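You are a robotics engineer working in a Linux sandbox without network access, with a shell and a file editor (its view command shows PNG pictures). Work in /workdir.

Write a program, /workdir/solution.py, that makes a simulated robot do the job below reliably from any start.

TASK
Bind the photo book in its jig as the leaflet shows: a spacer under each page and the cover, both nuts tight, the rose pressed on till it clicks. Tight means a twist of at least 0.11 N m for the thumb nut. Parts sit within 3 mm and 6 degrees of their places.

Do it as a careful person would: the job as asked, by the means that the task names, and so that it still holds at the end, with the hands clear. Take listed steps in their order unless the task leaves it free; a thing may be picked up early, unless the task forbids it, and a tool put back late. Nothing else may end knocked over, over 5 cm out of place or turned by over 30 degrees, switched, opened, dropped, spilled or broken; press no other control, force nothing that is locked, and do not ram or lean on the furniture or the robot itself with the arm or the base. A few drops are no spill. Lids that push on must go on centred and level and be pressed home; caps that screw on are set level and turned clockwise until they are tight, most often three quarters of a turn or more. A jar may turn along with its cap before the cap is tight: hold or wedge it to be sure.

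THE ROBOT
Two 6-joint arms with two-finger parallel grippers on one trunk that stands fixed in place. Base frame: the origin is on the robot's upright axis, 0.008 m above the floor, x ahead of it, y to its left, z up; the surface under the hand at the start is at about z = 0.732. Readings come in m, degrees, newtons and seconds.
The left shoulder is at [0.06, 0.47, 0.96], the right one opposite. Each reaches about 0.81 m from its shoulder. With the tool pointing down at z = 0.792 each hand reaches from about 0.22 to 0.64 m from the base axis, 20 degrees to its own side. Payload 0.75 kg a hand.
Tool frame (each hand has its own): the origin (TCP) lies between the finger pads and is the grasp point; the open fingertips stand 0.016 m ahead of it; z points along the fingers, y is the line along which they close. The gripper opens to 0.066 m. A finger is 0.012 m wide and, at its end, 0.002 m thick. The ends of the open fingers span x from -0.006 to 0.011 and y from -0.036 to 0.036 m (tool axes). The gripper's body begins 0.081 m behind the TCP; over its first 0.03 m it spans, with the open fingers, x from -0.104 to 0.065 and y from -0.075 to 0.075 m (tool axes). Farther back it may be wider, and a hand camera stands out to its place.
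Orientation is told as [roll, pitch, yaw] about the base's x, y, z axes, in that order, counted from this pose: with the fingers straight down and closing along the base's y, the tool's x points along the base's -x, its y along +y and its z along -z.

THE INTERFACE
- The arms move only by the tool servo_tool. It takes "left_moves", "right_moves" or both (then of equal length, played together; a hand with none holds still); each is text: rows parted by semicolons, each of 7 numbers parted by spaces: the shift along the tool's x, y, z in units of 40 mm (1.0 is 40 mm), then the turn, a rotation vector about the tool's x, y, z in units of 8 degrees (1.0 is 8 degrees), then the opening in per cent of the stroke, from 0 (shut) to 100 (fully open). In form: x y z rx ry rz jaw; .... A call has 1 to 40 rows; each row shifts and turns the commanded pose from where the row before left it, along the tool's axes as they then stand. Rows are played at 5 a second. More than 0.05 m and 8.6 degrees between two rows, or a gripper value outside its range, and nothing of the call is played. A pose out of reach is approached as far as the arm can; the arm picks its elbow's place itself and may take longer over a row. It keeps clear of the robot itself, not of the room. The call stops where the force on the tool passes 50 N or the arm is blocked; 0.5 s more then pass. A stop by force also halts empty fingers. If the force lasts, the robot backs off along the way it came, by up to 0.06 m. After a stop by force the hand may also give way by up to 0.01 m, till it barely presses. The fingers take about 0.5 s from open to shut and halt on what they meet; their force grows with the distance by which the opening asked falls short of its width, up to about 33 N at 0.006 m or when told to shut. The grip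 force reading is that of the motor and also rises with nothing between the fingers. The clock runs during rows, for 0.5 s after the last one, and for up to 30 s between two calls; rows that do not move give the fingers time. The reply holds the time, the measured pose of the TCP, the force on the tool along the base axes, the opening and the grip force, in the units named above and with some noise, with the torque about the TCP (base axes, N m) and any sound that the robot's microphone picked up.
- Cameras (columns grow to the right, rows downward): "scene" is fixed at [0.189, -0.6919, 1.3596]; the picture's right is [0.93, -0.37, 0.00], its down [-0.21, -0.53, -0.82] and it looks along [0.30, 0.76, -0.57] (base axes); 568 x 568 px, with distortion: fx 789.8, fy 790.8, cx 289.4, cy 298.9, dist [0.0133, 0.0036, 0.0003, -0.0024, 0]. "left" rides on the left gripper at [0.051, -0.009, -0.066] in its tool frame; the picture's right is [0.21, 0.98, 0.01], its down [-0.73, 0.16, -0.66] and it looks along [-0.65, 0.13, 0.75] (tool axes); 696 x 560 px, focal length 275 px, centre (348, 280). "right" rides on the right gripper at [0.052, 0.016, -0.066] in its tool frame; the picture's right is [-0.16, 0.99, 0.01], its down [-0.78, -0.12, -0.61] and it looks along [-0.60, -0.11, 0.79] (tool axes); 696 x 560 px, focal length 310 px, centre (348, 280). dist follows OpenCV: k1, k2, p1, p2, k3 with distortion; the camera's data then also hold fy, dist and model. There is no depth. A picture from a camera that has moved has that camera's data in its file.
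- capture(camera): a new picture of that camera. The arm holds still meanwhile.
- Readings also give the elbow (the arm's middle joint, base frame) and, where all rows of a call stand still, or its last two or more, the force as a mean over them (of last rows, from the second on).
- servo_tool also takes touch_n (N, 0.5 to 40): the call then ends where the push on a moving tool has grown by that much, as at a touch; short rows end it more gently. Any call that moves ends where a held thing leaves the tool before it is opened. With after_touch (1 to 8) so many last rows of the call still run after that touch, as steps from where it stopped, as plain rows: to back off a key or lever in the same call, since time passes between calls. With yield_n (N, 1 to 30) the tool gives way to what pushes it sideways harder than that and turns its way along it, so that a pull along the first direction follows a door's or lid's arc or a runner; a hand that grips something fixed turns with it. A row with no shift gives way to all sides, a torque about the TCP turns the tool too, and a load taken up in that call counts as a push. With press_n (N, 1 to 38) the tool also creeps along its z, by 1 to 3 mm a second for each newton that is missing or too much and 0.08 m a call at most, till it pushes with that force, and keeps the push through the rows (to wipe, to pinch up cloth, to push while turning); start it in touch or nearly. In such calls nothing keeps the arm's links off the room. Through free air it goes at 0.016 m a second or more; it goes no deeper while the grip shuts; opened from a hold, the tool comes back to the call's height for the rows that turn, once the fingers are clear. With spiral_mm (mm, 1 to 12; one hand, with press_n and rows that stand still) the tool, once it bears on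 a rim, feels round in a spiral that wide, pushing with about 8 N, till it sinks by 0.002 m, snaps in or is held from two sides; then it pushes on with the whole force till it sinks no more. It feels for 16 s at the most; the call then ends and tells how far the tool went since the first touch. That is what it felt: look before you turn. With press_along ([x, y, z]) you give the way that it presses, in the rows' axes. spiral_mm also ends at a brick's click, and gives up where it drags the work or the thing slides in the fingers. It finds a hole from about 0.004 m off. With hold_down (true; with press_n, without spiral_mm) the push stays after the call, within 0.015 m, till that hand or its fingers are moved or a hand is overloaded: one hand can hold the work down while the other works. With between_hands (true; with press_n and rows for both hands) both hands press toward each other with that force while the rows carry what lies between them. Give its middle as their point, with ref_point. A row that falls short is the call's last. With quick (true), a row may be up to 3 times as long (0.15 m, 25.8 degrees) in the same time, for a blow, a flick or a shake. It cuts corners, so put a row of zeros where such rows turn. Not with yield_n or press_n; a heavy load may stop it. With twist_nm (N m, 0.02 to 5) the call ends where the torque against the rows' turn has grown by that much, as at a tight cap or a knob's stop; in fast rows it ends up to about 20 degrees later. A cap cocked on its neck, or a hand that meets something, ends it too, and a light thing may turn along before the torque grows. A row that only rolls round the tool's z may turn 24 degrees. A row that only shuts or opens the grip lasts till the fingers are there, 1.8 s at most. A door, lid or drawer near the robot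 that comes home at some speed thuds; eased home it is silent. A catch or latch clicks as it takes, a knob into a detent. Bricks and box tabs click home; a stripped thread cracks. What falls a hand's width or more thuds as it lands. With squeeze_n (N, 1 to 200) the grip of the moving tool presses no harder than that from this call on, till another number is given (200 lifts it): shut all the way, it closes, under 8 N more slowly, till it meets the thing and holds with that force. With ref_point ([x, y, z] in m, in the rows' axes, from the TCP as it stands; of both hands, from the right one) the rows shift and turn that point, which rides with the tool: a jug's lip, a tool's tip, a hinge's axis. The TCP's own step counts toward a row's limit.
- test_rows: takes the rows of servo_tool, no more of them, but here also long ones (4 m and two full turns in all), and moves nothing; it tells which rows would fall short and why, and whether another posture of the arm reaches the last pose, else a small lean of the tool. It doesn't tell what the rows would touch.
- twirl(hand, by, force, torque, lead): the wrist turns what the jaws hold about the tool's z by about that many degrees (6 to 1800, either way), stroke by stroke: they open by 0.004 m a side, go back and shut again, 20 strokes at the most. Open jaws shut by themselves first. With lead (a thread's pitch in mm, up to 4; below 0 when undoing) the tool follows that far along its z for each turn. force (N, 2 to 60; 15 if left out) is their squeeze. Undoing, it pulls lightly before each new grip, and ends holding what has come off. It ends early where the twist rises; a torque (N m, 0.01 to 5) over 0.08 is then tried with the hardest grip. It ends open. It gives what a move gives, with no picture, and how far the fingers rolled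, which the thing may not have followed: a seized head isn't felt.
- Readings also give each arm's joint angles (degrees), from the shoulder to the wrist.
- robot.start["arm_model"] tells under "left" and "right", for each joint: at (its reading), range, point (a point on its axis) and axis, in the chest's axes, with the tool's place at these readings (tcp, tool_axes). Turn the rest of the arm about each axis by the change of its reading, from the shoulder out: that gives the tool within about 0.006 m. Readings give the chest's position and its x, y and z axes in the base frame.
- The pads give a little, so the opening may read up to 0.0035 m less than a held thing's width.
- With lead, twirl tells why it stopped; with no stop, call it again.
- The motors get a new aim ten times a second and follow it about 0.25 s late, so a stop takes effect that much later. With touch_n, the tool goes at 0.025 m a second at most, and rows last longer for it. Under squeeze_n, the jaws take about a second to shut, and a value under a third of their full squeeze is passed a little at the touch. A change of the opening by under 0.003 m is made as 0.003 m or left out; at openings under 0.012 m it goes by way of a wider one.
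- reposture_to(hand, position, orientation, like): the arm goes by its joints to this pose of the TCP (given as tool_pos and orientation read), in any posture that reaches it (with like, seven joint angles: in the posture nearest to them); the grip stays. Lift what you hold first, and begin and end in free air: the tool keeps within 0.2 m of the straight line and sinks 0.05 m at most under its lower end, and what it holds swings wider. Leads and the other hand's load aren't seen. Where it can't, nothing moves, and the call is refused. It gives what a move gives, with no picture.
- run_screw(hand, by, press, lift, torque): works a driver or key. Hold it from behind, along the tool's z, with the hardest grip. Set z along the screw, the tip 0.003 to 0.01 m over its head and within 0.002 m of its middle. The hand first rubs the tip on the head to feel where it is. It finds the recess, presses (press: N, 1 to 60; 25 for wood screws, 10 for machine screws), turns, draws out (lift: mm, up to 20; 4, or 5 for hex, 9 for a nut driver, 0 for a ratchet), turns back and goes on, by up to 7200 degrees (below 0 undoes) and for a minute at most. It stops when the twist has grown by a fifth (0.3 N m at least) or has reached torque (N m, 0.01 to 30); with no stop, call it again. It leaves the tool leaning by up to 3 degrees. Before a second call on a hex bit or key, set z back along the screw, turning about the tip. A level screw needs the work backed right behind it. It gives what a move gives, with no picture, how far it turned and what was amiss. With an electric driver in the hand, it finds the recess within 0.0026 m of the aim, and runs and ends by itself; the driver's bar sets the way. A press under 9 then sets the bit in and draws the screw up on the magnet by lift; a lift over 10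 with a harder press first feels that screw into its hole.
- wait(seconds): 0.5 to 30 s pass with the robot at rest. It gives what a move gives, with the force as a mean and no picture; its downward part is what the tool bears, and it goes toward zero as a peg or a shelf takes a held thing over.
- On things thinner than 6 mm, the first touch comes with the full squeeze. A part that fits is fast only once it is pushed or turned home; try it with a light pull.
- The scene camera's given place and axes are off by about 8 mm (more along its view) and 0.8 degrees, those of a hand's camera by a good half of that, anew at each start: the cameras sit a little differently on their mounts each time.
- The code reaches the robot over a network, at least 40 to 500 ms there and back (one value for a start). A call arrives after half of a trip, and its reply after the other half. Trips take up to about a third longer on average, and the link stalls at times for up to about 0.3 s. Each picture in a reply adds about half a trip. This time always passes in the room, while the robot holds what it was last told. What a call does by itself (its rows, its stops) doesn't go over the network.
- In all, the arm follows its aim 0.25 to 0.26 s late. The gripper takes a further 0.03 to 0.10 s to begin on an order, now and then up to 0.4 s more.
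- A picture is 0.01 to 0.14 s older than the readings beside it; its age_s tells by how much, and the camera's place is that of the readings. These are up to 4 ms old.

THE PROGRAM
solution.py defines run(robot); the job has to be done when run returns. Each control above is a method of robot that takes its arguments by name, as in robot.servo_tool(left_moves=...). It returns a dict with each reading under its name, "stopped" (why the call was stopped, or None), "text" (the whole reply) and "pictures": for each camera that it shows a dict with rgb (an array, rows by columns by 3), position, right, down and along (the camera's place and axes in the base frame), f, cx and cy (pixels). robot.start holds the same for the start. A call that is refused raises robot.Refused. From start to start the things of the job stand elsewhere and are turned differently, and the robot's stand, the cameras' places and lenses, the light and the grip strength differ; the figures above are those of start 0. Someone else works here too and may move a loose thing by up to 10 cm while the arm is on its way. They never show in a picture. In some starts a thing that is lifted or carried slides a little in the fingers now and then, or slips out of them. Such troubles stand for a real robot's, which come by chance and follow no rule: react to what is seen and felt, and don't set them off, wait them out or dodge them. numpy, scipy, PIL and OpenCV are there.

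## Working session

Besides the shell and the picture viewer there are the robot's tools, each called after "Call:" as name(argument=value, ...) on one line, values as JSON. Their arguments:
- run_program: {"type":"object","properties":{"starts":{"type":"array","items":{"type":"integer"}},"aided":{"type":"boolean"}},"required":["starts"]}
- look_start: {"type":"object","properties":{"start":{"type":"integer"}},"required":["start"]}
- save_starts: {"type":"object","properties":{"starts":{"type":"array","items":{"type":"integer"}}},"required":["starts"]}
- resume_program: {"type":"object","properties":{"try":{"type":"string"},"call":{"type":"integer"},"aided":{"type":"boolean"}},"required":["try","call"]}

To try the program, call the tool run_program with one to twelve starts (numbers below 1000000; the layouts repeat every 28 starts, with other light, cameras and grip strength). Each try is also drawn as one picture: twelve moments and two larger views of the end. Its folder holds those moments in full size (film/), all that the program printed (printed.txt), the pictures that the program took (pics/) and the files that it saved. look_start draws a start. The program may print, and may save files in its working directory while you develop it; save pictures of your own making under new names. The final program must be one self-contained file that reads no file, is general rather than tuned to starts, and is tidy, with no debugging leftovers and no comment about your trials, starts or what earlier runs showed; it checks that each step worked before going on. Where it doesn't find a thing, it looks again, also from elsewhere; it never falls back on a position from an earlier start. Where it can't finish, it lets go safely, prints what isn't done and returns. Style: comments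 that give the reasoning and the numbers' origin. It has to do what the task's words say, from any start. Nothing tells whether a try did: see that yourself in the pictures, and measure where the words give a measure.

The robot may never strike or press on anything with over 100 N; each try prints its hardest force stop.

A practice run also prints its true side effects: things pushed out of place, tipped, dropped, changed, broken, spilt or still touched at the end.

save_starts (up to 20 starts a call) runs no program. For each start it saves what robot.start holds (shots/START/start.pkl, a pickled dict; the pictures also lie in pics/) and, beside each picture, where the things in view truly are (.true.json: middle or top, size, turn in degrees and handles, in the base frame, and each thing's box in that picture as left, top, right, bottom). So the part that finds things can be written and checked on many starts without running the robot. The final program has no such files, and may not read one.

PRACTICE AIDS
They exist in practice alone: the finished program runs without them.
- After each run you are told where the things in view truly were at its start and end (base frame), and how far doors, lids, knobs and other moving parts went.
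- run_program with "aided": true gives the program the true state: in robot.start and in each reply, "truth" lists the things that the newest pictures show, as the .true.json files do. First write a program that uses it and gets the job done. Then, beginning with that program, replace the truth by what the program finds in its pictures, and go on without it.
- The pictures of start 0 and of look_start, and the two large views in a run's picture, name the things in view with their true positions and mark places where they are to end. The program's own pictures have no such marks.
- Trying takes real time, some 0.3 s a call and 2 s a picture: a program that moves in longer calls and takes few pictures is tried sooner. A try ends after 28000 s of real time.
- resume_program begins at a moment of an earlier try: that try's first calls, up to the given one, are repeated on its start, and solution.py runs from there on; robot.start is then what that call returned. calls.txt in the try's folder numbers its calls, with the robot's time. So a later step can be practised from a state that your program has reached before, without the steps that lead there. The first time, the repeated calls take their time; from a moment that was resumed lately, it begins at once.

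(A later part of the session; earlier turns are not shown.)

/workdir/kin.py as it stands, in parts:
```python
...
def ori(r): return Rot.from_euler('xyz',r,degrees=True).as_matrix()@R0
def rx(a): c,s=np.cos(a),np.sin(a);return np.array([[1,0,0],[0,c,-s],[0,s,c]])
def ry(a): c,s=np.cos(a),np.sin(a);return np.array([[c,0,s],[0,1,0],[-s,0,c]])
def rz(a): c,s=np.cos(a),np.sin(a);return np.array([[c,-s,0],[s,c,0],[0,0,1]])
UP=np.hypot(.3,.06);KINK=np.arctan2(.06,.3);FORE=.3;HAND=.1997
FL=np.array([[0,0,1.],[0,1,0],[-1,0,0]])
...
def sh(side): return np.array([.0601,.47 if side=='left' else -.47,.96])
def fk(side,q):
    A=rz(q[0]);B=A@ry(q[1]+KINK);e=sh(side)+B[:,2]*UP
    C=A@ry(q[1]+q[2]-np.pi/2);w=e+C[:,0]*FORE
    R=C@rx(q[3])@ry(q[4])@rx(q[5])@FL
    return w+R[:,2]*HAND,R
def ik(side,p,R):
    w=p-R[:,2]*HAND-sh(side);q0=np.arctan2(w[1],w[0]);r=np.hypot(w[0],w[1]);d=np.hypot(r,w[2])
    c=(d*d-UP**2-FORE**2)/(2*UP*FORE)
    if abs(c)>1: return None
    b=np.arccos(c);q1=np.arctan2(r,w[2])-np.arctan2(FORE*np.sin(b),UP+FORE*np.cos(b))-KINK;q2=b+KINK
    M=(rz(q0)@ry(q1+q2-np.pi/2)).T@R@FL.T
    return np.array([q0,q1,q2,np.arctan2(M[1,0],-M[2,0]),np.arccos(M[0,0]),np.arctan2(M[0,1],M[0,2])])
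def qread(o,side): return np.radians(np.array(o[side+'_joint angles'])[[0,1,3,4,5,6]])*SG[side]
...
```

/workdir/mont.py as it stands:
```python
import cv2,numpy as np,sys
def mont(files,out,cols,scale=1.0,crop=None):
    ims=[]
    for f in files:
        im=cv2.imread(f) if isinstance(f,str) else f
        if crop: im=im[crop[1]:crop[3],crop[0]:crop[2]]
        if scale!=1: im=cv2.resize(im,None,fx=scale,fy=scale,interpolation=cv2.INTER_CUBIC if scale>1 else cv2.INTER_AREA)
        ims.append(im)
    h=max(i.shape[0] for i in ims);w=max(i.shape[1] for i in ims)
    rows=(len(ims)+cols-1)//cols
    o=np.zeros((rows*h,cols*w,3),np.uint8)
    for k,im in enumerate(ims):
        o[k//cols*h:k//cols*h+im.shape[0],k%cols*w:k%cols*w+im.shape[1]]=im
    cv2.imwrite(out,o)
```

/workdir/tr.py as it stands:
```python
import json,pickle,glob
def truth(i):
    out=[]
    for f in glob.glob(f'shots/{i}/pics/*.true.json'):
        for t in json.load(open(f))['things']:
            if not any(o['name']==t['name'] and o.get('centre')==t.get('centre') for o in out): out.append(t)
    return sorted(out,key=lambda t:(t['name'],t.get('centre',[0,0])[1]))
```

```bash
cd /workdir; python3 -c "import matplotlib; print(matplotlib.__version__)"; python3 -c "
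from kin import *
np.set_printoptions(suppress=True,linewidth=200,precision=2)
L=[l for l in pickle.load(open('runs/004_start0/log.pkl','rb')) if l[0]=='go' and l[1]=='right']
C=np.degrees([ik('right',l[2],l[3]) for l in L]);M=np.degrees([ik('right',np.array(l[4]['right_tool_pos']),ori(l[4]['right_orientation'])) for l in L])
print(M[0]-C[0],M[1]-C[1])
for j in range(6):
    s=slice(2+20*j,22+20*j)
    print('j',j,'cmd',C[s,j]-C[1,j]);print('    meas',M[s,j]-C[1,j]);print('    others range',np.ptp(M[s],axis=0))
for k in range(122,len(L)): print((C[k]-C[k-1]).round(),M[k]-C[k],(np.array(L[k][4]['right_tool_pos'])-L[k][2])*1000,L[k][4]['right_contact_force'],L[k][4]['right_torque'])
"
```

```text
[ 0.25 -0.46 -0.18 -0.05  0.22  0.06] [ 0.14 -0.31  0.08 -0.12  0.59 -0.37]
j 0 cmd [ 0.15  0.3   0.45  0.6   0.75  0.6   0.45  0.3   0.15  0.   -0.15 -0.3  -0.45 -0.6  -0.75 -0.6  -0.45 -0.3  -0.15  0.  ]
    meas [ 0.13  0.2   0.41  0.43  0.61  0.61  0.58  0.57  0.31  0.28  0.   -0.07 -0.22 -0.37 -0.6  -0.6  -0.6  -0.38 -0.29 -0.13]
    others range [1.21 0.24 0.52 0.19 0.36 0.5 ]
j 1 cmd [ 0.25  0.5   0.75  1.    1.25  1.    0.75  0.5   0.25  0.   -0.25 -0.5  -0.75 -1.   -1.25 -1.   -0.75 -0.5  -0.25  0.  ]
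    meas [0.06 0.23 0.34 0.79 1.14 1.14 1.16 1.14 1.12 1.16 1.08 1.1  0.98 0.72 0.28 0.26 0.24 0.29 0.31 0.35]
    others range [0.14 1.11 0.51 0.48 0.74 0.53]
j 2 cmd [ 0.4  0.8  1.2  1.6  2.   1.6  1.2  0.8  0.4  0.  -0.4 -0.8 -1.2 -1.6 -2.  -1.6 -1.2 -0.8 -0.4  0. ]
    meas [-0.38  0.03  0.15  1.06  1.28  0.9   0.84  0.59  0.06  0.17 -0.9  -1.14 -1.48 -1.47 -2.44 -2.22 -1.9  -1.36 -0.97 -0.99]
    others range [0.07 0.17 3.72 0.42 0.66 0.46]
j 3 cmd [ 0.4  0.8  1.2  1.6  2.   1.6  1.2  0.8  0.4 -0.  -0.4 -0.8 -1.2 -1.6 -2.  -1.6 -1.2 -0.8 -0.4 -0. ]
    meas [ 0.26  0.25  0.88  1.41  2.02  2.03  1.15  0.86  0.49  0.16 -0.27 -0.75 -0.75 -1.45 -1.96 -1.78 -1.3  -0.94 -0.81 -0.32]
    others range [0.08 0.13 0.66 3.98 0.59 0.43]
j 4 cmd [ 0.4  0.8  1.2  1.6  2.   1.6  1.2  0.8  0.4  0.  -0.4 -0.8 -1.2 -1.6 -2.  -1.6 -1.2 -0.8 -0.4 -0. ]
    meas [ 0.38  0.75  1.44  1.53  1.82  1.82  1.6   1.52  1.03  0.53  0.36 -0.1  -0.2  -0.88 -1.16 -1.18 -1.11 -0.29 -0.11 -0.1 ]
    others range [0.08 0.14 0.7  0.53 2.99 0.6 ]
j 5 cmd [ 0.5  1.   1.5  2.   2.5  2.   1.5  1.   0.5  0.  -0.5 -1.  -1.5 -2.  -2.5 -2.  -1.5 -1.  -0.5  0. ]
    meas [ 0.4   0.71  1.33  1.65  2.79  2.2   2.1   1.41  0.96  0.61 -0.02 -0.4  -1.27 -1.46 -2.22 -2.13 -1.63 -1.11 -0.89 -0.33]
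    others range [0.04 0.13 0.3  0.3  0.74 5.02]
[ -1. -23.  33. -24.   2. -76.] [-0.17  1.48 -0.91  0.53  0.48 -0.15] [ 0.7  0.9 -7.2] [12.0, 9.2, -4.9] [-0.11, 0.26, -0.04]
[ -0.  -0.   0.   0.  -0. -45.] [-0.05  1.25 -0.7   0.35  0.38  0.27] [ 0.   0.9 -6.4] [4.6, 2.7, -5.5] [0.25, -0.19, -0.08]
[  0.   0.   0.  -0.   0. -45.] [-0.01  1.22 -0.58  0.24  0.09  0.47] [ 0.3  1.1 -6.7] [10.0, 8.6, -5.2] [0.07, 0.0, -0.06]
[  8.  11. -16. -17.  24.  13.] [ 0.13 -0.52  0.58  0.32 -0.7   0.09] [-1.5  1.5  0.7] [-8.8, -10.4, 1.1] [0.21, -0.01, 0.01]
[ -7.  -5.   9.   5. -24. -51.] [-0.02  1.41 -0.8   0.06  0.51  0.15] [ 0.  -0.2 -7.9] [10.4, 8.9, -5.2] [-0.24, 0.14, -0.01]
[ 15.  -4.   2.  12.   3. 144.] [-0.03  1.14 -0.48 -0.38  0.33 -0.14] [ 0.9 -1.2 -6.8] [8.7, 12.2, -4.3] [-0.26, 0.09, 0.04]
[ -8.  11. -16.  18.  23. -13.] [ 0.07 -0.39  0.19 -0.2  -0.31  0.06] [0.5 0.3 1.8] [-9.8, -9.6, 0.2] [0.03, -0.21, 0.0]
[ 18.  -8.  14. -41. -30.  36.] [-0.14  1.25 -0.72  0.35  0.5  -0.08] [ 0.5 -0.5 -7.6] [5.6, 13.1, -3.6] [-0.2, 0.2, -0.11]
[  -0.    4.   -6.    0.    8. -167.] [-0.13 -0.38  0.24 -0.2  -0.04  0.4 ] [ 1.3 -1.2  2.3] [-5.9, -12.3, 0.9] [0.27, 0.05, 0.01]
[-8.  2. -6. 23.  6. 56.] [ 0.14  0.51 -0.76 -0.57  0.51  0.36] [ 1.3  0.9 -0.8] [5.8, 8.1, 0.1] [-0.27, 0.09, 0.05]
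[ -7.  -4.   9.  23. -11. 131.] [ 0.05  1.58 -0.92 -0.24  0.57 -0.12] [-0.1  0.2 -9.4] [11.2, 12.6, -4.9] [-0.21, 0.09, 0.17]
[ -9.  -2.   5.  -9. -21.  53.] [ 0.08  0.88 -0.05  0.22  0.33 -0.13] [-2.8 -0.5 -8.2] [1.7, 2.1, -3.6] [0.0, 0.14, -0.03]
[ -5.  12. -12.  -0. -11.   9.] [ 0.24 -0.68  0.82  0.04  0.28  0.48] [-4.8  0.1  1.5] [-9.9, -6.7, 3.6] [-0.05, 0.28, -0.02]
[  -4.   -6.  -12.  -14.   53. -128.] [-0.17  1.72 -0.71  0.83 -0.09  0.14] [  0.8   2.  -11.9] [16.9, 9.8, -3.1] [0.24, -0.14, -0.04]
[ -5.  -5.   9.   0.  -4. -95.] [ 0.09  1.32 -0.29  0.52 -0.05  0.23] [-1.   2.3 -9.9] [14.0, 7.2, -3.4] [-0.02, 0.06, 0.02]
[  9. -34.  50.   0. -16.  54.] [-0.04  0.75 -0.43  0.2  -0.09 -0.04] [ 1.6  1.6 -2. ] [8.7, 4.7, -1.4] [-0.16, 0.13, 0.05]
[ 13.   5. -26.   0.  22.  28.] [-0.22 -0.4   0.45  0.1  -0.4  -0.14] [ 0.2 -1.4  0.2] [-5.7, -7.0, -2.8] [0.16, -0.05, 0.02]Traceback (most recent call last):
  File "<string>", line 1, in <module>
    import matplotlib; print(matplotlib.__version__)
    ^^^^^^^^^^^^^^^^^
ModuleNotFoundError: No module named 'matplotlib'
```

```bash
cd /workdir; python3 -c "
from kin import *
import cv2
from mont import *
np.set_printoptions(suppress=True,linewidth=200,precision=2)
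A=pickle.load(open('runs/004_start0/log.pkl','rb'))
L=[l for l in A if l[0]=='go' and l[1]=='right']
E=np.array([[*(np.array(l[4]['right_tool_pos'])-l[2])*1000,*np.degrees(Rot.from_matrix(ori(l[4]['right_orientation'])@l[3].T).as_rotvec())] for l in L])
print(E[102:122].T);print(E[62:122].std(0))
C=[l for l in A if l[0]=='cap']
mont([C[i][3]['pictures']['right']['rgb'][...,::-1] for i in (1,31,32,38)],'v/a.png',2,1.3)
"
```

```text
[[ 0.5   0.4   0.6  -0.7  -0.2  -0.5  -0.5  -0.5  -0.5  -0.5  -0.1   0.2   0.3  -0.2   0.7   0.1   0.3  -0.9  -0.7   0.7 ]
 [ 1.5   1.3   1.    0.6   0.1   0.5   0.5   0.5   0.5   0.5   0.5   0.7   1.2   1.    1.4   1.1   0.6   0.    0.1   0.7 ]
 [-1.1  -1.3  -1.4  -1.4  -1.6  -1.4  -1.4  -1.4  -1.4  -1.4  -1.2  -1.1  -1.    0.   -0.4  -1.2  -1.4  -1.3  -1.3  -1.7 ]
 [ 0.1   0.11  0.01 -0.09 -0.28 -0.19 -0.21 -0.21 -0.22 -0.23 -0.13 -0.12  0.1  -0.03  0.11  0.01 -0.09 -0.33 -0.31 -0.09]
 [-0.02 -0.05 -0.09  0.15  0.3   0.33  0.54  0.38  0.41  0.44  0.38  0.23  0.1   0.48  0.16  0.03 -0.01  0.3   0.09 -0.19]
 [ 0.14  0.28  0.21  0.48 -0.    0.06 -0.29 -0.11 -0.15 -0.29 -0.27 -0.39 -0.21 -0.28 -0.19  0.21  0.24  0.45  0.7   0.42]]
[0.62 0.45 0.87 0.16 0.19 0.21]
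```

View /workdir/v/a.png

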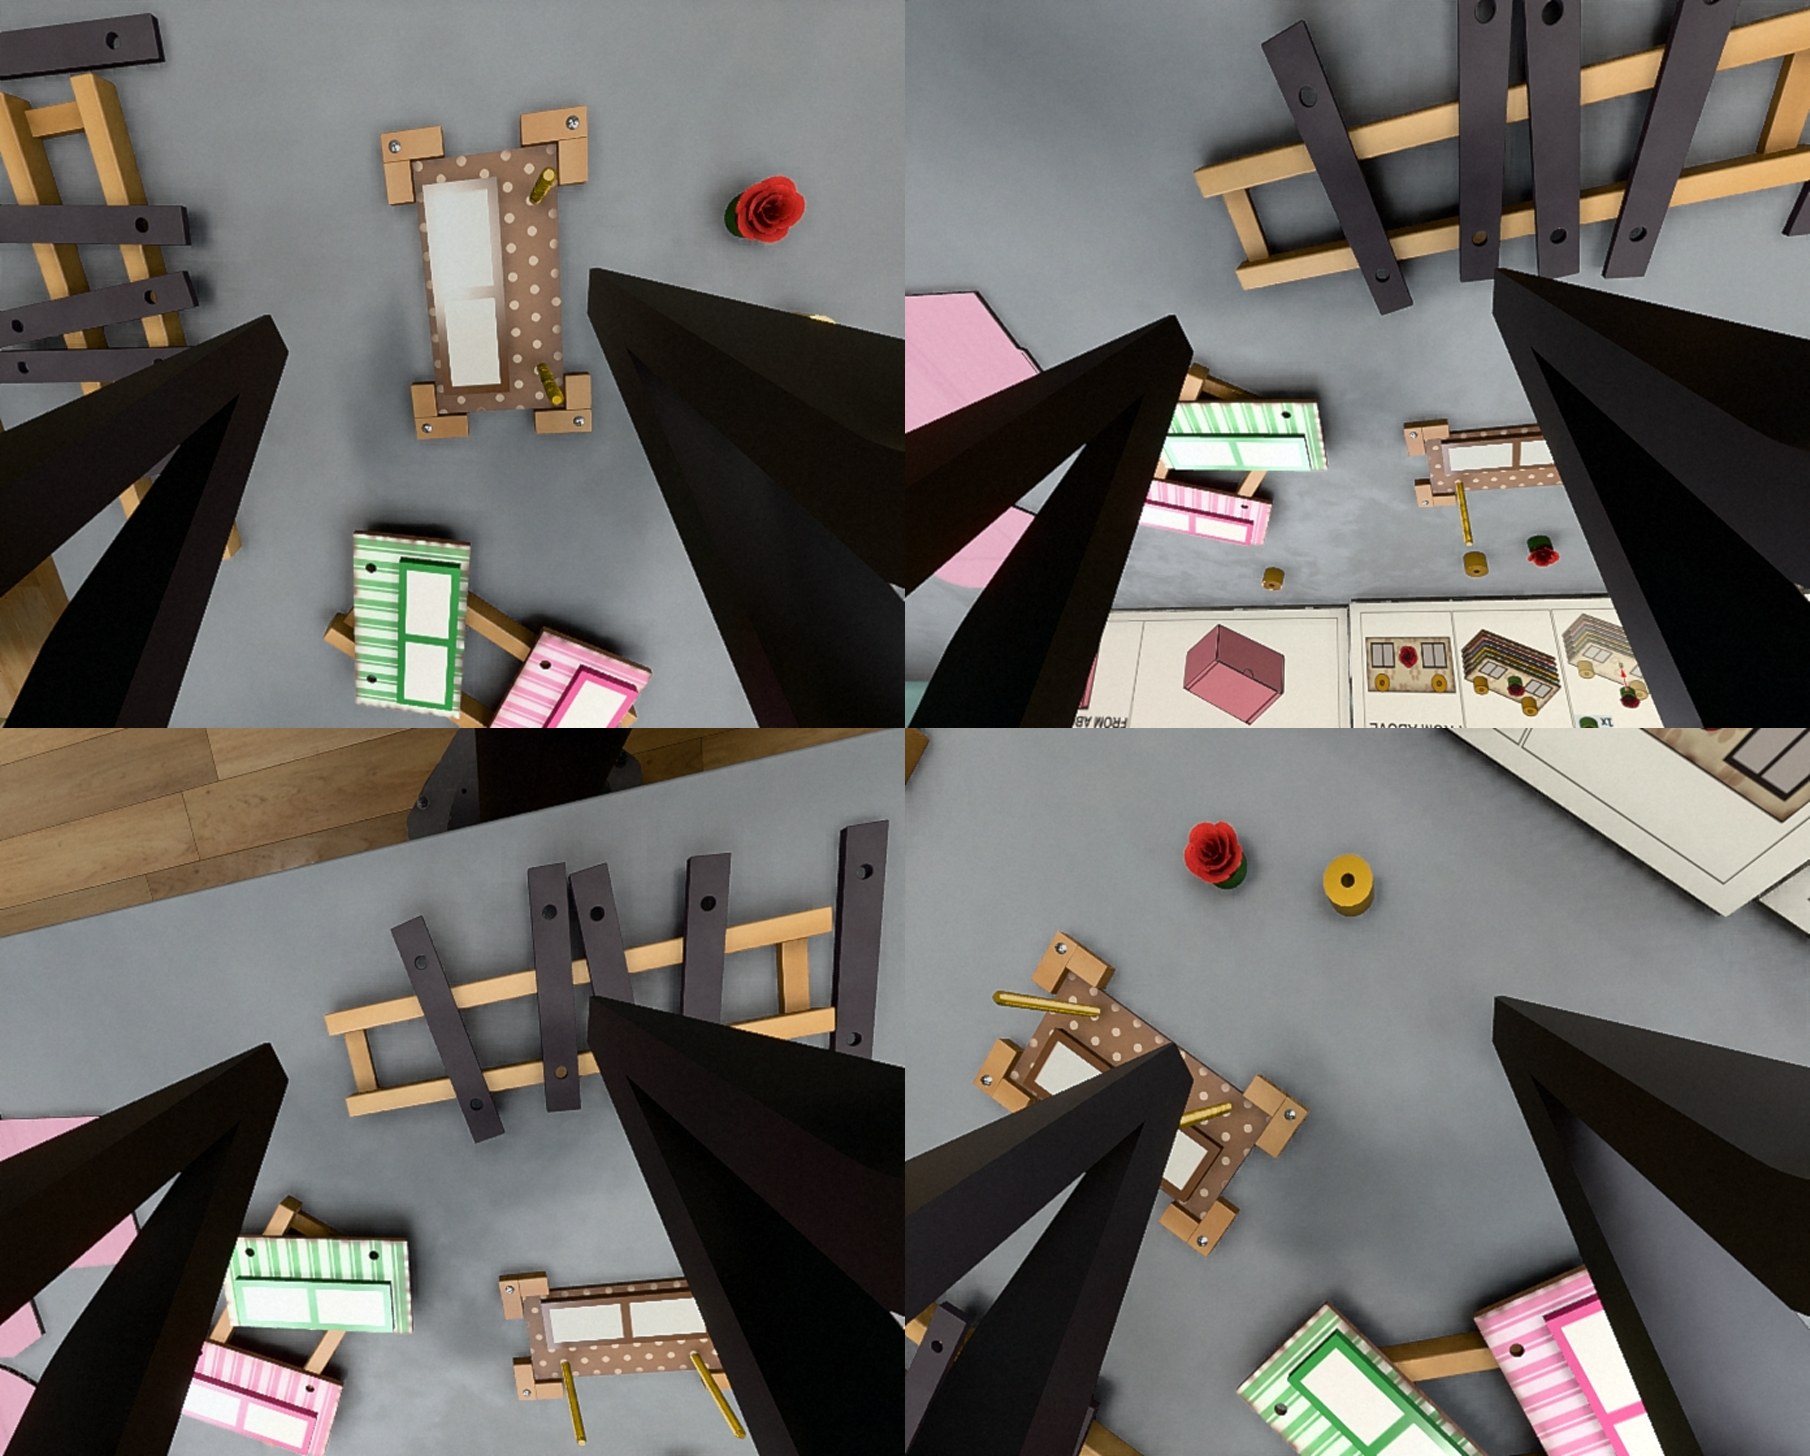

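```bash
cd /workdir; cat > sfm.py <<'E'
from kin import *
import cv2,sys
from scipy.optimize import least_squares
import scipy.sparse as sp, scipy.sparse.linalg as spl
np.set_printoptions(suppress=True,linewidth=200,precision=2)
def camR(p): 
    u,_,v=np.linalg.svd(np.c_[p['right'],p['down'],p['along']]);return u@v
def proj(c,R,f,X):
    Y=(X-c)@R;return Y[...,:2]/Y[...,2:]*f+[347.5,279.5],Y[...,2]
def fingermask(ims):
    m=np.percentile(np.array([i.max(2) for i in ims]),75,axis=0)<80
    m=cv2.morphologyEx(m.astype(np.uint8),cv2.MORPH_CLOSE,np.ones((61,61)));return cv2.dilate(m,np.ones((9,9)))==0
def ortho(im,c,R,f,z,x0,y0,n,res):
    g=np.mgrid[0:n,0:n];X=np.stack([x0+g[1]*res,y0+g[0]*res,np.full((n,n),z)],-1)
    uv,d=proj(c,R,f,X);uv[d<.01]=-100
    return cv2.remap(im,uv.astype(np.float32),None,cv2.INTER_LINEAR)
def ba(C,Rs,C0,R0s,f,X,ci,pi,uv,sig=1.,it=12):
    nc=len(C);npt=len(X)
    for _ in range(it):
        d=X[pi]-C[ci];Y=np.einsum('ni,nij->nj',d,Rs[ci]);r=Y[:,:2]/Y[:,2:]*f+[347.5,279.5]-uv
        P=np.zeros((len(r),2,3));P[:,0,0]=P[:,1,1]=f/Y[:,2];P[:,:,2]=-f*Y[:,:2]/Y[:,2:]**2
        JX=P@Rs[ci].transpose(0,2,1);JR=np.cross(JX,d[:,None,:])
        w=1/np.sqrt(1+(r**2).sum(1)/sig**2)/.3
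        J=np.concatenate([-JX,JR,JX],2)*w[:,None,None]
        cols=np.concatenate([ci[:,None]*6+np.arange(6),6*nc+pi[:,None]*3+np.arange(3)],1)
        A=sp.csr_matrix((J.ravel(),(np.repeat(np.arange(2*len(r)),9),np.repeat(cols[:,None],2,1).ravel())),shape=(2*len(r),6*nc+3*npt))
        pw=np.r_[np.tile([1/.01]*3+[1/.06]*3,nc),np.tile([1,1,1/.05],npt)]
        pr=np.r_[np.c_[C-C0,Rot.from_matrix(Rs@R0s.transpose(0,2,1)).as_rotvec()].ravel(),((X-.742)*[0,0,1]).ravel()]
        dx=spl.spsolve((A.T@A+sp.diags(pw**2)).tocsc(),-(A.T@(r*w[:,None]).ravel()+pw**2*pr))
        dc=dx[:6*nc].reshape(-1,6);C=C+dc[:,:3];Rs=Rot.from_rotvec(dc[:,3:]).as_matrix()@Rs;X=X+dx[6*nc:].reshape(-1,3)
    return C,Rs,X,np.linalg.norm(r,axis=1)
def sfm(P,z=.742):
    f=P[0]['f'];ims=[p['rgb'] for p in P];ok=fingermask(ims).astype(np.uint8)*255
    C0=np.array([p['position'] for p in P]);R0s=np.array([camR(p) for p in P]);G=[cv2.cvtColor(i,cv2.COLOR_RGB2GRAY) for i in ims]
    sift=cv2.SIFT_create(700);F=[]
    for g,c,R in zip(G,C0,R0s):
        o=ortho(g,c,R,f,z,.2,-.35,800,.0007);m=cv2.erode(ortho(ok,c,R,f,z,.2,-.35,800,.0007),np.ones((9,9)))>250;m[:,630:]=0
        k,d=sift.detectAndCompute(o,m.astype(np.uint8));xy=np.array([x.pt for x in k])*.0007+[.2,-.35]
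        F.append((xy,d,proj(c,R,f,np.c_[xy,np.full(len(xy),z)])[0]))
    X=[];ci=[];pi=[];uv=[];bf=cv2.BFMatcher()
    for i in range(len(P)):
        for j in range(i):
            m=np.array([(a.queryIdx,a.trainIdx) for a,b in bf.knnMatch(F[i][1],F[j][1],k=2) if a.distance<.75*b.distance]).reshape(-1,2)
            if len(m)<8: continue
            m=m[np.linalg.norm(F[i][0][m[:,0]]-F[j][0][m[:,1]],axis=1)<.04]
            if len(m)<8: continue
            H,inl=cv2.findHomography(F[i][0][m[:,0]]*1000,F[j][0][m[:,1]]*1000,cv2.RANSAC,4)
            if H is None or inl.sum()<8: continue
            m=m[inl.ravel()>0];m=m[np.random.permutation(len(m))[:12]]
            for a,b in m: ci+=[i,j];pi+=[len(X)]*2;uv+=[F[i][2][a],F[j][2][b]];X.append([*F[i][0][a],z])
    C,Rs,X,r=ba(C0,R0s,C0,R0s,f,np.array(X),np.array(ci),np.array(pi),np.array(uv),1.,20);print('sift',np.median(r),np.bincount(ci))
    good=r.reshape(-1,2).max(1)<.7;X=X[good];ref=np.array(ci)[::2][good]
    keep=[]
    for k in np.argsort(np.linalg.norm(X-C[ref],axis=1)):
        if abs(X[k,2]-z)<.03 and all(np.linalg.norm(X[k,:2]-X[j,:2])>.006 for j in keep): keep.append(k)
    X=X[keep];ref=ref[keep];G=[g.astype(np.float32) for g in G]
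    for rnd in range(3):
        ci=[];pi=[];uv=[];res=.0004
        for k,x in enumerate(X):
            pat=lambda im,i,h:ortho(im,C[i],Rs[i],f,x[2],x[0]-h*res,x[1]-h*res,2*h+1,res)
            T=pat(G[ref[k]],ref[k],12);ob=[]
            for i in range(len(P)):
                v=x-C[i]
                if -v[2]/np.linalg.norm(v)<.55 or pat(ok,i,14).min()<250: continue
                s=cv2.matchTemplate(pat(G[i],i,20),T,cv2.TM_CCOEFF_NORMED);a,b=np.unravel_index(s.argmax(),s.shape)
                if s.max()<.88 or min(a,b)==0 or max(a,b)==16: continue
                Hs=np.array([[s[a,b+1]+s[a,b-1]-2*s[a,b],(s[a+1,b+1]+s[a-1,b-1]-s[a+1,b-1]-s[a-1,b+1])/4],[0,s[a+1,b]+s[a-1,b]-2*s[a,b]]]);Hs[1,0]=Hs[0,1]
                if np.linalg.eigvalsh(Hs).max()>-.01: continue
                d=np.array([b,a])-8-np.linalg.solve(Hs,[(s[a,b+1]-s[a,b-1])/2,(s[a+1,b]-s[a-1,b])/2])
                ob.append((i,proj(C[i],Rs[i],f,x+np.r_[d*res,0])[0]))
            if len(ob)>2:
                for i,u in ob: ci.append(i);pi.append(k);uv.append(u)
        C,Rs,X,r=ba(C,Rs,C0,R0s,f,X,np.array(ci),np.array(pi),np.array(uv),.3,15);print('patch',np.median(r),np.bincount(ci))
    return C,Rs,X,C0,R0s,np.bincount(ci,minlength=len(C))
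if __name__=='__main__':
    d,side=sys.argv[1:3]
    A=[l for l in pickle.load(open(d+'/log.pkl','rb')) if l[0]=='cap' and l[1]==side]
    C,Rs,X,C0,R0s,n=sfm([l[3]['pictures'][side] for l in A])
    pickle.dump((C,Rs,X,C0,R0s,n),open(d+f'/sfm_{side}.pkl','wb'))
    for k,l in enumerate(A):
        D=Rs[k]@R0s[k].T;p=np.array(l[2][side+'_tool_pos'])
        print(k,n[k],'q',np.degrees(qread(l[2],side)),'tcp',(C[k]+D@(p-C0[k])-p)*1000,'rot',np.degrees(Rot.from_matrix(D).as_rotvec()))
E
time python3 sfm.py runs/004_start0 right
```

```text
bash:  1263 Killed                     python3 sfm.py runs/004_start0 right

real	2m10.629s
user	3m48.465s
sys	0m5.044s
```

```bash
cd /workdir; free -m; cat /sys/fs/cgroup/memory.max; df -h /workdir | tail -1; python3 - <<'E'
s=open('sfm.py').read()
s=s.replace("""        dx=spl.spsolve((A.T@A+sp.diags(pw**2)).tocsc(),-(A.T@(r*w[:,None]).ravel()+pw**2*pr))
""","""        N=(A.T@A+sp.diags(pw**2)).tocsr();g=-(A.T@(r*w[:,None]).ravel()+pw**2*pr);k=6*nc
        V=np.zeros((npt,3,3));np.add.at(V,pi,J[:,:,6:].transpose(0,2,1)@J[:,:,6:]);V+=np.diag([1,1,400.])
        Vi=sp.bsr_matrix((np.linalg.inv(V),np.arange(npt),np.arange(npt+1))).tocsr();W=N[:k,k:]
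        a=np.linalg.solve((N[:k,:k]-W@Vi@W.T).toarray(),g[:k]-W@(Vi@g[k:]));dx=np.r_[a,Vi@(g[k:]-W.T@a)]
""")
open('sfm.py','w').write(s)
E
time python3 sfm.py runs/004_start0 right
```

```text
               total        used        free      shared  buff/cache   available
Mem:            3984         235        3854          13          38        3749
Swap:              0           0           0
/dev/vda        252G  1.6G   80G   2% /
sift 0.13225324673836092 [403 383 409 408 415 395 399 408 389 397 406 405 420 418 385 401 413 407 403 398 410 404 402 434 390 373 426 284 441 381 445 144 364  88  70 110 456 433 335 415 220 162 177]
patch 0.08139057135682914 [ 70 290 272 291 274 293 259 269 282 290 253 276 266 292 252 290 276 288 281 300 261 287 290 296 285 287  58  62  71  82  70  45  61  20  27  33  64  84  38  39  55  45  68]
patch 0.08273250777219475 [114 298 279 295 282 298 261 271 291 293 264 280 282 295 260 295 280 294 291 301 262 290 292 301 290 289  91 102 116 132 106  78 111  38  40  61 106 141  64  77  97  68 115]
patch 0.08212457808259829 [114 298 286 299 285 302 265 272 298 294 262 282 279 295 264 299 279 293 290 303 266 293 295 301 289 288  96 101 117 132 106  80 113  40  39  65 109 139  64  81  97  70 112]
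0 114 q [51.2 27.4 80.9  0.  71.2 50.9] tcp [ 2.76 -3.2   2.64] rot [-0.58  0.01 -0.23]
1 298 q [ 39.8  47.1  63.9  24.4  56.7 113.8] tcp [ 0.46  0.4  -0.99] rot [0.23 0.02 0.54]
2 286 q [ 40.4  47.4  63.4  24.4  56.5 114.2] tcp [ 0.52  0.72 -0.9 ] rot [0.21 0.03 0.51]
3 299 q [ 40.   47.4  63.3  24.4  56.7 114.3] tcp [ 0.6   0.37 -0.78] rot [0.19 0.02 0.52]
4 285 q [ 39.2  47.4  63.3  24.4  56.7 114.3] tcp [ 0.52  0.12 -0.97] rot [0.23 0.05 0.53]
5 302 q [ 39.6  47.4  63.2  24.4  56.8 114.5] tcp [ 0.44  0.27 -0.84] rot [0.22 0.03 0.52]
6 265 q [ 39.6  48.5  63.5  24.5  56.3 114. ] tcp [ 0.53  0.24 -1.4 ] rot [0.24 0.07 0.51]
7 272 q [ 39.7  48.5  63.1  24.4  56.4 114.4] tcp [ 0.42  0.53 -1.12] rot [0.22 0.06 0.5 ]
8 298 q [ 39.7  47.7  63.2  24.3  56.4 114.2] tcp [ 0.44  0.23 -1.19] rot [0.22 0.04 0.5 ]
9 294 q [ 39.8  47.7  63.3  24.5  56.4 114.2] tcp [ 0.6   0.29 -1.03] rot [0.2  0.03 0.51]
10 262 q [ 39.8  47.7  65.1  24.7  56.3 113.9] tcp [-0.11  0.45 -1.22] rot [0.29 0.09 0.53]
11 282 q [ 39.8  47.7  63.9  24.4  56.3 114. ] tcp [ 0.23  0.38 -1.12] rot [0.23 0.05 0.51]
12 279 q [ 39.8  47.6  61.4  24.5  56.8 114.2] tcp [ 0.9   0.25 -0.43] rot [ 0.16 -0.02  0.5 ]
13 295 q [ 39.8  47.7  62.9  24.6  56.7 114. ] tcp [ 0.53  0.29 -0.96] rot [0.19 0.05 0.5 ]
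14 264 q [ 39.8  47.7  63.2  26.5  56.3 114.1] tcp [ 0.3   0.95 -1.01] rot [ 0.27 -0.04  0.58]
15 299 q [ 39.8  47.7  63.2  24.5  56.5 114.2] tcp [ 0.52  0.32 -0.82] rot [0.21 0.03 0.52]
16 279 q [ 39.8  47.7  63.3  22.5  56.6 114.3] tcp [ 0.74 -0.15 -1.23] rot [0.15 0.09 0.47]
17 293 q [ 39.8  47.7  63.3  24.2  56.2 114.1] tcp [ 0.46  0.28 -1.04] rot [0.19 0.04 0.51]
18 290 q [ 39.8  47.7  63.5  24.6  57.8 114.2] tcp [ 0.16  0.18 -1.04] rot [0.26 0.06 0.53]
19 303 q [ 39.8  47.7  63.1  24.5  56.6 114.2] tcp [ 0.48  0.37 -0.89] rot [0.22 0.02 0.52]
20 266 q [ 39.8  47.7  63.   24.4  54.9 114.4] tcp [ 0.91  0.54 -1.09] rot [0.15 0.02 0.49]
21 293 q [ 39.8  47.7  63.4  24.4  56.  114.3] tcp [ 0.54  0.32 -1.07] rot [0.2  0.04 0.5 ]
22 295 q [ 39.8  47.7  63.4  24.2  56.5 117. ] tcp [ 0.11  0.5  -0.8 ] rot [0.24 0.03 0.51]
23 301 q [ 39.8  47.7  63.4  24.4  56.5 114.7] tcp [ 0.44  0.29 -0.98] rot [0.23 0.03 0.54]
24 289 q [ 39.8  47.7  63.3  24.5  56.3 112. ] tcp [ 0.59  0.21 -1.15] rot [0.2  0.02 0.51]
25 288 q [ 39.8  47.7  63.4  24.3  56.1 113.9] tcp [ 0.56  0.42 -0.88] rot [0.22 0.04 0.5 ]
26 96 q [38.2 26.1 96.2  0.6 58.7 38.1] tcp [ 0.54 -6.29 -2.4 ] rot [-0.28  0.3  -0.15]
27 101 q [38.4 25.9 96.5  0.3 58.6 -6.3] tcp [ 0.87 -1.24 -2.28] rot [-0.15  0.08 -0.14]
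28 117 q [ 38.5  25.9  96.5   0.2  58.4 -51.1] tcp [-2.2   2.28 -2.2 ] rot [ 0.07  0.01 -0.19]
29 132 q [ 46.3  35.4  81.7 -16.9  81.2 -38.5] tcp [-0.93 -1.77 -1.08] rot [-0.25  0.23 -0.78]
30 106 q [ 39.6  32.8  89.7 -11.8  58.3 -88.9] tcp [-3.13  0.35 -3.2 ] rot [-0.1   0.33 -0.48]
31 80 q [54.9 28.7 91.6 -0.3 60.6 54.7] tcp [ 2.54 -0.44 -0.98] rot [-0.7  -0.1  -0.21]
32 113 q [47.1 38.1 76.6 18.  82.8 41.9] tcp [-1.81  0.15 -0.17] rot [0.42 0.19 0.34]
33 40 q [ 65.4  31.5  89.4 -22.5  53.8  78.1] tcp [8.43 0.5  2.65] rot [-1.35 -0.73 -1.08]
34 39 q [ 64.9  33.5  83.7 -22.9  61.  -88.8] tcp [-1.17  6.3  -0.48] rot [-0.68 -0.63 -0.93]
35 65 q [ 57.4  36.3  76.8  -0.6  67.2 -32.5] tcp [1.93 8.99 0.81] rot [-0.25 -0.43 -0.21]
36 109 q [49.9 33.6 86.  22.6 56.8 97.7] tcp [-3.99  1.81 -1.97] rot [ 0.15 -0.06  0.5 ]
37 139 q [ 40.6  31.1  91.7  14.5  35.5 150.3] tcp [-3.59  0.38 -3.35] rot [-0.06  0.23  0.23]
38 64 q [ 35.5  41.6  80.5  13.9  24.4 159.7] tcp [ 2.5   0.75 -4.36] rot [-0.19  0.23  0.11]
39 81 q [31.4 37.6 66.6  0.9 76.7 31.6] tcp [  3.32 -10.1    1.48] rot [-0.16  0.42 -0.25]
40 97 q [ 26.7  32.2  75.7   0.4  73.1 -63.2] tcp [-1.5  -3.33  0.19] rot [ 0.37  0.21 -0.24]
41 70 q [ 35.3  -2.5 125.8   0.2  57.   -9.9] tcp [-7.73 -2.5  -3.74] rot [-0.25  0.16 -0.22]
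42 112 q [ 48.1   1.1 100.3   0.1  78.4  18.1] tcp [-4.64 -4.55  3.03] rot [-0.43 -0.09 -0.28]cat: /sys/fs/cgroup/memory.max: No such file or directory

real	0m24.943s
user	0m26.134s
sys	0m0.777s
```

```bash
cd /workdir; cat > fitk.py <<'E'
from sfm import *
d,side=sys.argv[1:3]
A=[l for l in pickle.load(open(d+'/log.pkl','rb')) if l[0]=='cap' and l[1]==side]
C,Rs,X,C0,R0s,n=pickle.load(open(d+f'/sfm_{side}.pkl','rb'))
tp=np.array([l[2][side+'_tool_pos'] for l in A]);tR=np.array([ori(l[2][side+'_orientation']) for l in A])
mc=np.einsum('nij,ni->nj',tR,C0-tp);mR=Rot.from_matrix(tR.transpose(0,2,1)@R0s)
print('mount',mc.mean(0)*1000,mc.std(0)*1000,np.degrees((mR*mR.mean().inv()).as_rotvec()).std(0))
mc=np.median(mc,0);mR=mR.mean().as_matrix()
Q=np.array([ik(side,c-R@mR.T@mc,R@mR.T) for c,R in zip(C0,R0s)])
def frames(q):
    A=rz(q[0]);B=A@ry(q[1]+KINK);e=sh(side)+B[:,2]*UP;Cc=A@ry(q[1]+q[2]-np.pi/2);w=e+Cc[:,0]*FORE;D=Cc@rx(q[3]);R=D@ry(q[4])@rx(q[5])@FL
    return [sh(side),sh(side),e,w,w,w],[A[:,2],A[:,1],A[:,1],Cc[:,0],D[:,1],R[:,2]],R
def grav(q):
    P,Ax,R=frames(q);ms=[(.8,(P[1]*.35+P[2]*.65),1),(.75,P[2]*.4+P[3]*.6,2),(.75,P[3]+R[:,2]*.09-R[:,0]*.015,5)]
    return np.array([sum(np.cross(c-P[j],[0,0,-9.8*m])@Ax[j] for m,c,k in ms if k>=j) for j in range(6)])
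T=np.array([grav(q) for q in Q])
def res(x,use,raw=False):
    g=Rot.from_rotvec(x[3:6]).as_matrix();out=[]
    for k,q in enumerate(Q):
        p,R=fk(side,q+x[7:13]+x[19:25]*T[k]+x[25:31]*np.tanh(T[k]/.05)+x[31:37]*(q-Q.mean(0)));c=p+R@(mc+x[13:16]);Rc=R@Rot.from_rotvec(x[16:19]).as_matrix()@mR
        cc=g@(C[k]-[.4,-.1,.74])*(1+x[6])+[.4,-.1,.74]+x[:3]
        out.append(np.r_[(c-cc)*1000,np.degrees(Rot.from_matrix(Rc@(g@Rs[k]).T).as_rotvec())*3])
    if raw: return np.array(out)
    return np.r_[np.ravel(out),x/use*.2]
base=np.r_[[1]*7,[.05]*6,[.005]*3,[.01]*3,[1e-7]*18]
for name,sl,v in [('off',slice(0,0),0),('flex',slice(19,25),.02),('lash',slice(25,31),.02),('gain',slice(31,37),.02),('all',slice(19,37),.02)]:
    u=base.copy();u[sl]=v
    s=least_squares(res,np.zeros(37),args=(u,),x_scale=u);r=res(s.x,u,True);x=s.x
    print(name,'rms',r.std(0),'gauge',x[:3]*1000,np.degrees(x[3:6]),x[6].round(4),'\n   off',np.degrees(x[7:13]),'mount',x[13:16]*1000,np.degrees(x[16:19]),'\n   ',np.degrees(x[sl]))
    if name=='off': print(r[26:])
E
python3 fitk.py runs/004_start0 right
```

```text
mount [ 52.53  16.5  -66.68] [0.2  0.33 0.28] [0.09 0.1  0.09]
off rms [0.16 0.21 0.17 0.1  0.12 0.05] gauge [-4.26 -7.77 -1.19] [-1.28  0.84  1.87] -0.0413 
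   off [-0.   -0.09 -0.11 -0.34  1.98 -1.46] mount [-7.43 -2.97  9.58] [ 0.32 -0.07 -0.05] 
    []
[[ 0.18  0.26  0.14 -0.1   0.12 -0.05]
 [ 0.15 -0.07  0.04 -0.06  0.17 -0.07]
 [ 0.2  -0.06 -0.03  0.01  0.24  0.05]
 [ 0.1  -0.13  0.03  0.06  0.21  0.13]
 [-0.29 -0.34  0.09  0.11 -0.26 -0.02]
 [-0.22 -0.04  0.08  0.16  0.09  0.01]
 [-0.22  0.3  -0.48 -0.14  0.03 -0.01]
 [ 0.16  0.3  -0.12  0.15 -0.14  0.03]
 [ 0.35  0.19  0.05  0.08  0.21  0.12]
 [-0.09  0.47 -0.13 -0.17  0.01 -0.13]
 [ 0.44 -0.07  0.24  0.03  0.44 -0.04]
 [ 0.12 -0.2   0.08  0.04 -0.01  0.  ]
 [-0.22 -0.22  0.36 -0.02 -0.14  0.08]
 [ 0.22 -0.02 -0.17 -0.06  0.11  0.01]
 [ 0.23 -0.06  0.14 -0.11  0.27 -0.  ]
 [ 0.07 -0.79 -0.32  0.42  0.13  0.14]
 [-0.05  0.33 -0.23 -0.18 -0.05 -0.06]]
flex rms [0.16 0.19 0.16 0.1  0.11 0.06] gauge [-4.37 -7.8  -0.75] [-1.27  0.84  1.88] -0.0408 
   off [-0.   -0.29  0.12 -0.33  2.   -1.46] mount [-7.38 -2.97  9.48] [ 0.32 -0.07 -0.05] 
    [-0.    0.02 -0.06  0.01  0.07 -0.  ]
lash rms [0.16 0.21 0.17 0.1  0.12 0.05] gauge [-4.24 -7.77 -1.13] [-1.28  0.83  1.87] -0.0413 
   off [-0.   -0.08 -0.09 -0.34  1.98 -1.46] mount [-7.42 -2.97  9.55] [ 0.32 -0.07 -0.05] 
    [-0.   -0.01 -0.01 -0.   -0.01  0.06]
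gain rms [0.16 0.19 0.16 0.1  0.12 0.06] gauge [-4.32 -7.65 -1.75] [-1.29  0.86  1.87] -0.0389 
   off [-0.   -0.05 -0.19 -0.34  2.04 -1.45] mount [-7.29 -2.94  9.83] [ 0.33 -0.07 -0.05] 
    [ 0.08  0.2   0.15 -0.06  0.03  0.01]
all rms [0.16 0.17 0.16 0.11 0.12 0.06] gauge [-4.42 -7.75 -1.14] [-1.28  0.85  1.87] -0.0391 
   off [-0.   -0.04  0.07 -0.4   2.06 -1.43] mount [-7.2  -2.96  9.68] [ 0.33 -0.04 -0.05] 
    [ 0.   -0.01 -0.07 -0.46  0.47 -0.    0.   -0.01  0.01 -0.01 -0.04 -0.03  0.09  0.22  0.05 -0.33  0.    0.02]
```

```bash
cd /workdir; cat > stiff.py <<'E'
from kin import *
import sys
np.set_printoptions(suppress=True,linewidth=220,precision=2)
side='right'
def frames(q):
    A=rz(q[0]);B=A@ry(q[1]+KINK);e=sh(side)+B[:,2]*UP;Cc=A@ry(q[1]+q[2]-np.pi/2);w=e+Cc[:,0]*FORE;D=Cc@rx(q[3]);R=D@ry(q[4])@rx(q[5])@FL
    return [sh(side),sh(side),e,w,w,w],[A[:,2],A[:,1],A[:,1],Cc[:,0],D[:,1],R[:,2]],R
def jac(q):
    P,Ax,R=frames(q);p=P[3]+R[:,2]*HAND
    return np.array([np.r_[np.cross(a,p-o),a] for o,a in zip(P,Ax)]).T
L=[l for l in pickle.load(open('runs/004_start0/log.pkl','rb')) if l[0]=='go' and l[1]==side]
C=np.array([ik(side,l[2],l[3]) for l in L]);M=np.array([ik(side,np.array(l[4][side+'_tool_pos']),ori(l[4][side+'_orientation'])) for l in L])
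T=np.array([jac(q).T@np.r_[l[4][side+'_contact_force'],l[4][side+'_torque']] for q,l in zip(M,L)])
for j in range(6):
    e=(M-C)[:,j];k=np.polyfit(e,T[:,j],1);k2=np.polyfit(T[:,j],e,1);print(j,k,1/k2[0],np.degrees(k2[1]).round(2),np.corrcoef(e,T[:,j])[0,1].round(2),'tau range',np.percentile(T[:,j],[2,50,98]))
for j in range(6):
    s=slice(2+20*j,22+20*j);print(j,'e  ',np.degrees(M-C)[s,j]);print('  tau',T[s,j])
s=slice(102,122);print(np.degrees(M-C)[s,:3].T);print(T[s,:3].T)
E
python3 stiff.py
```

```text
0 [21.67  0.1 ] 9797.82178522956 0.02 0.05 tau range [-1.21  0.07  1.47]
1 [37.62 -0.31] 456.8842362812763 0.38 0.29 tau range [-1.89 -0.09  1.96]
2 [185.3    1.77] 1273.3294266863825 -0.49 0.38 tau range [-3.98  0.37  4.05]
3 [ 8.39 -0.  ] 382.54206524154216 -0.01 0.15 tau range [-0.38  0.    0.36]
4 [100.22  -0.38] 1219.0102485501438 0.35 0.29 tau range [-3.05  0.4   3.  ]
5 [ 6.64 -0.  ] 34.01137181999197 0.06 0.44 tau range [-0.1   0.02  0.09]
0 e   [-0.02 -0.1  -0.04 -0.17 -0.14  0.01  0.13  0.27  0.16  0.28  0.15  0.23  0.23  0.23  0.15 -0.   -0.15 -0.08 -0.14 -0.13]
  tau [ 0.76  0.2   0.87  0.99  0.59  1.3   0.64 -0.08  0.54  0.45  0.48  1.11  0.52  0.81  0.93  0.78  0.65  0.04  0.37  1.24]
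1 e   [-0.19 -0.27 -0.41 -0.21 -0.11  0.14  0.41  0.64  0.87  1.16  1.33  1.6   1.73  1.72  1.53  1.26  0.99  0.79  0.56  0.35]
  tau [-1.45 -0.35 -2.6  -1.26  0.43 -0.42  1.44  1.61  0.31 -0.16  1.89  0.83  1.9   2.67 -0.27  1.15 -0.3   0.16  0.25  0.31]
2 e   [-0.78 -0.77 -1.05 -0.54 -0.72 -0.7  -0.36 -0.21 -0.34  0.17 -0.5  -0.34 -0.28  0.13 -0.44 -0.62 -0.7  -0.56 -0.57 -0.99]
  tau [-2.15 -2.45  0.17 -2.99 -2.6   3.68  1.49 -0.27  3.83  2.85  3.98 -0.6   4.19  3.22  3.71 -2.06  3.66 -2.32 -2.46 -0.09]
3 e   [-0.14 -0.55 -0.32 -0.19  0.02  0.43 -0.05  0.06  0.09  0.16  0.13  0.05  0.45  0.15  0.04 -0.18 -0.1  -0.14 -0.41 -0.32]
  tau [ 0.05 -0.16 -0.12  0.08  0.03 -0.03  0.06  0.18 -0.15  0.43  0.25  0.23  0.47 -0.08 -0.05 -0.02  0.1   0.13  0.04  0.07]
4 e   [-0.02 -0.05  0.24 -0.07 -0.18  0.22  0.4   0.72  0.63  0.53  0.76  0.7   1.    0.72  0.84  0.42  0.09  0.51  0.29 -0.1 ]
  tau [-0.41 -0.37  1.42  0.07 -1.6   0.78 -0.39  0.88  0.86 -0.14  2.99  0.53  0.88  0.76  0.07  0.96 -0.48  2.52 -0.39 -1.67]
5 e   [-0.1  -0.29 -0.17 -0.35  0.29  0.2   0.6   0.41  0.46  0.61  0.48  0.6   0.23  0.54  0.28 -0.13 -0.13 -0.11 -0.39 -0.33]
  tau [-0.09 -0.08  0.05 -0.12  0.01  0.04  0.08  0.07  0.08  0.06  0.05  0.07  0.07  0.02  0.02  0.01  0.03 -0.08 -0.09 -0.04]
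[[ 0.05  0.04  0.04  0.04  0.03  0.05  0.04  0.06  0.06  0.07  0.02  0.06  0.05  0.03  0.02  0.05  0.03  0.04  0.05  0.03]
 [ 0.38  0.37  0.37  0.32  0.37  0.36  0.39  0.35  0.36  0.34  0.34  0.29  0.27  0.31  0.36  0.34  0.34  0.35  0.34  0.4 ]
 [-0.48 -0.42 -0.42 -0.36 -0.46 -0.47 -0.52 -0.45 -0.47 -0.43 -0.43 -0.36 -0.29 -0.59 -0.57 -0.41 -0.4  -0.5  -0.49 -0.45]]
[[ 0.13  0.13  0.14  0.99  0.93 -0.05 -0.48  0.03 -0.36 -0.16  0.74  0.07 -0.01  0.22 -0.78 -0.51  0.46  1.59  0.5  -0.79]
 [-0.82 -0.48  0.2   1.37  0.94  0.5  -0.36  0.06  0.42 -0.34 -0.09 -0.54  0.29 -0.07 -1.6  -1.88  0.99  1.64 -0.54 -1.84]
 [-1.12 -0.84  1.01  3.84  2.81  0.65  0.29  0.43  0.68  0.31  1.04 -0.08  0.43  0.77 -2.41 -3.02  1.54  3.8  -0.12 -3.25]]
```

```bash
cd /workdir; cat >> fitk.py <<'E'
u=base.copy();x=least_squares(res,np.zeros(37),args=(u,),x_scale=u).x
g=Rot.from_rotvec(x[3:6]).as_matrix();W=lambda P:(P-[.4,-.1,.74])@g.T*(1+x[6])+[.4,-.1,.74]+x[:3]
pickle.dump((W(C),g@Rs,W(X)),open(d+f'/gauged_{side}.pkl','wb'))
E
python3 fitk.py runs/004_start0 right >/dev/null; python3 -c "
from sfm import *
from tr import *
C,Rs,X=pickle.load(open('runs/004_start0/gauged_right.pkl','rb'))
A=[l[3]['pictures']['right'] for l in pickle.load(open('runs/004_start0/log.pkl','rb')) if l[0]=='cap']
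ok=fingermask([a['rgb'] for a in A]).astype(np.uint8)*255
idx=[0,1]+list(range(26,43));st=[]
for i in idx:
    o=ortho(A[i]['rgb'],C[i],Rs[i],A[i]['f'],.745,.22,-.33,1100,.0004).astype(np.float32);m=ortho(ok,C[i],Rs[i],A[i]['f'],.745,.22,-.33,1100,.0004)>250;o[~m]=np.nan;st.append(o.astype(np.float16))
o=np.nan_to_num(np.nanmedian(np.array(st),0)).astype(np.uint8)[...,::-1].copy()
for x in X[::2]: cv2.putText(o,'%.1f'%(x[2]*1000-700),tuple(((x[:2]-[.22,-.33])/.0004).astype(int)),0,.35,(0,0,255))
for t in truth(0)+[dict(centre=[.479,-.033],size=[.102,.054],yaw=-86)]:
    b=cv2.boxPoints((tuple((np.array(t['centre'][:2])-[.22,-.33])/.0004),tuple(np.array(t['size'][:2])/.0004),t['yaw']));cv2.polylines(o,[b.astype(int)],True,(0,255,0))
cv2.imwrite('v/a.png',o)
" 2>/dev/null
```

```text
(no output)
```

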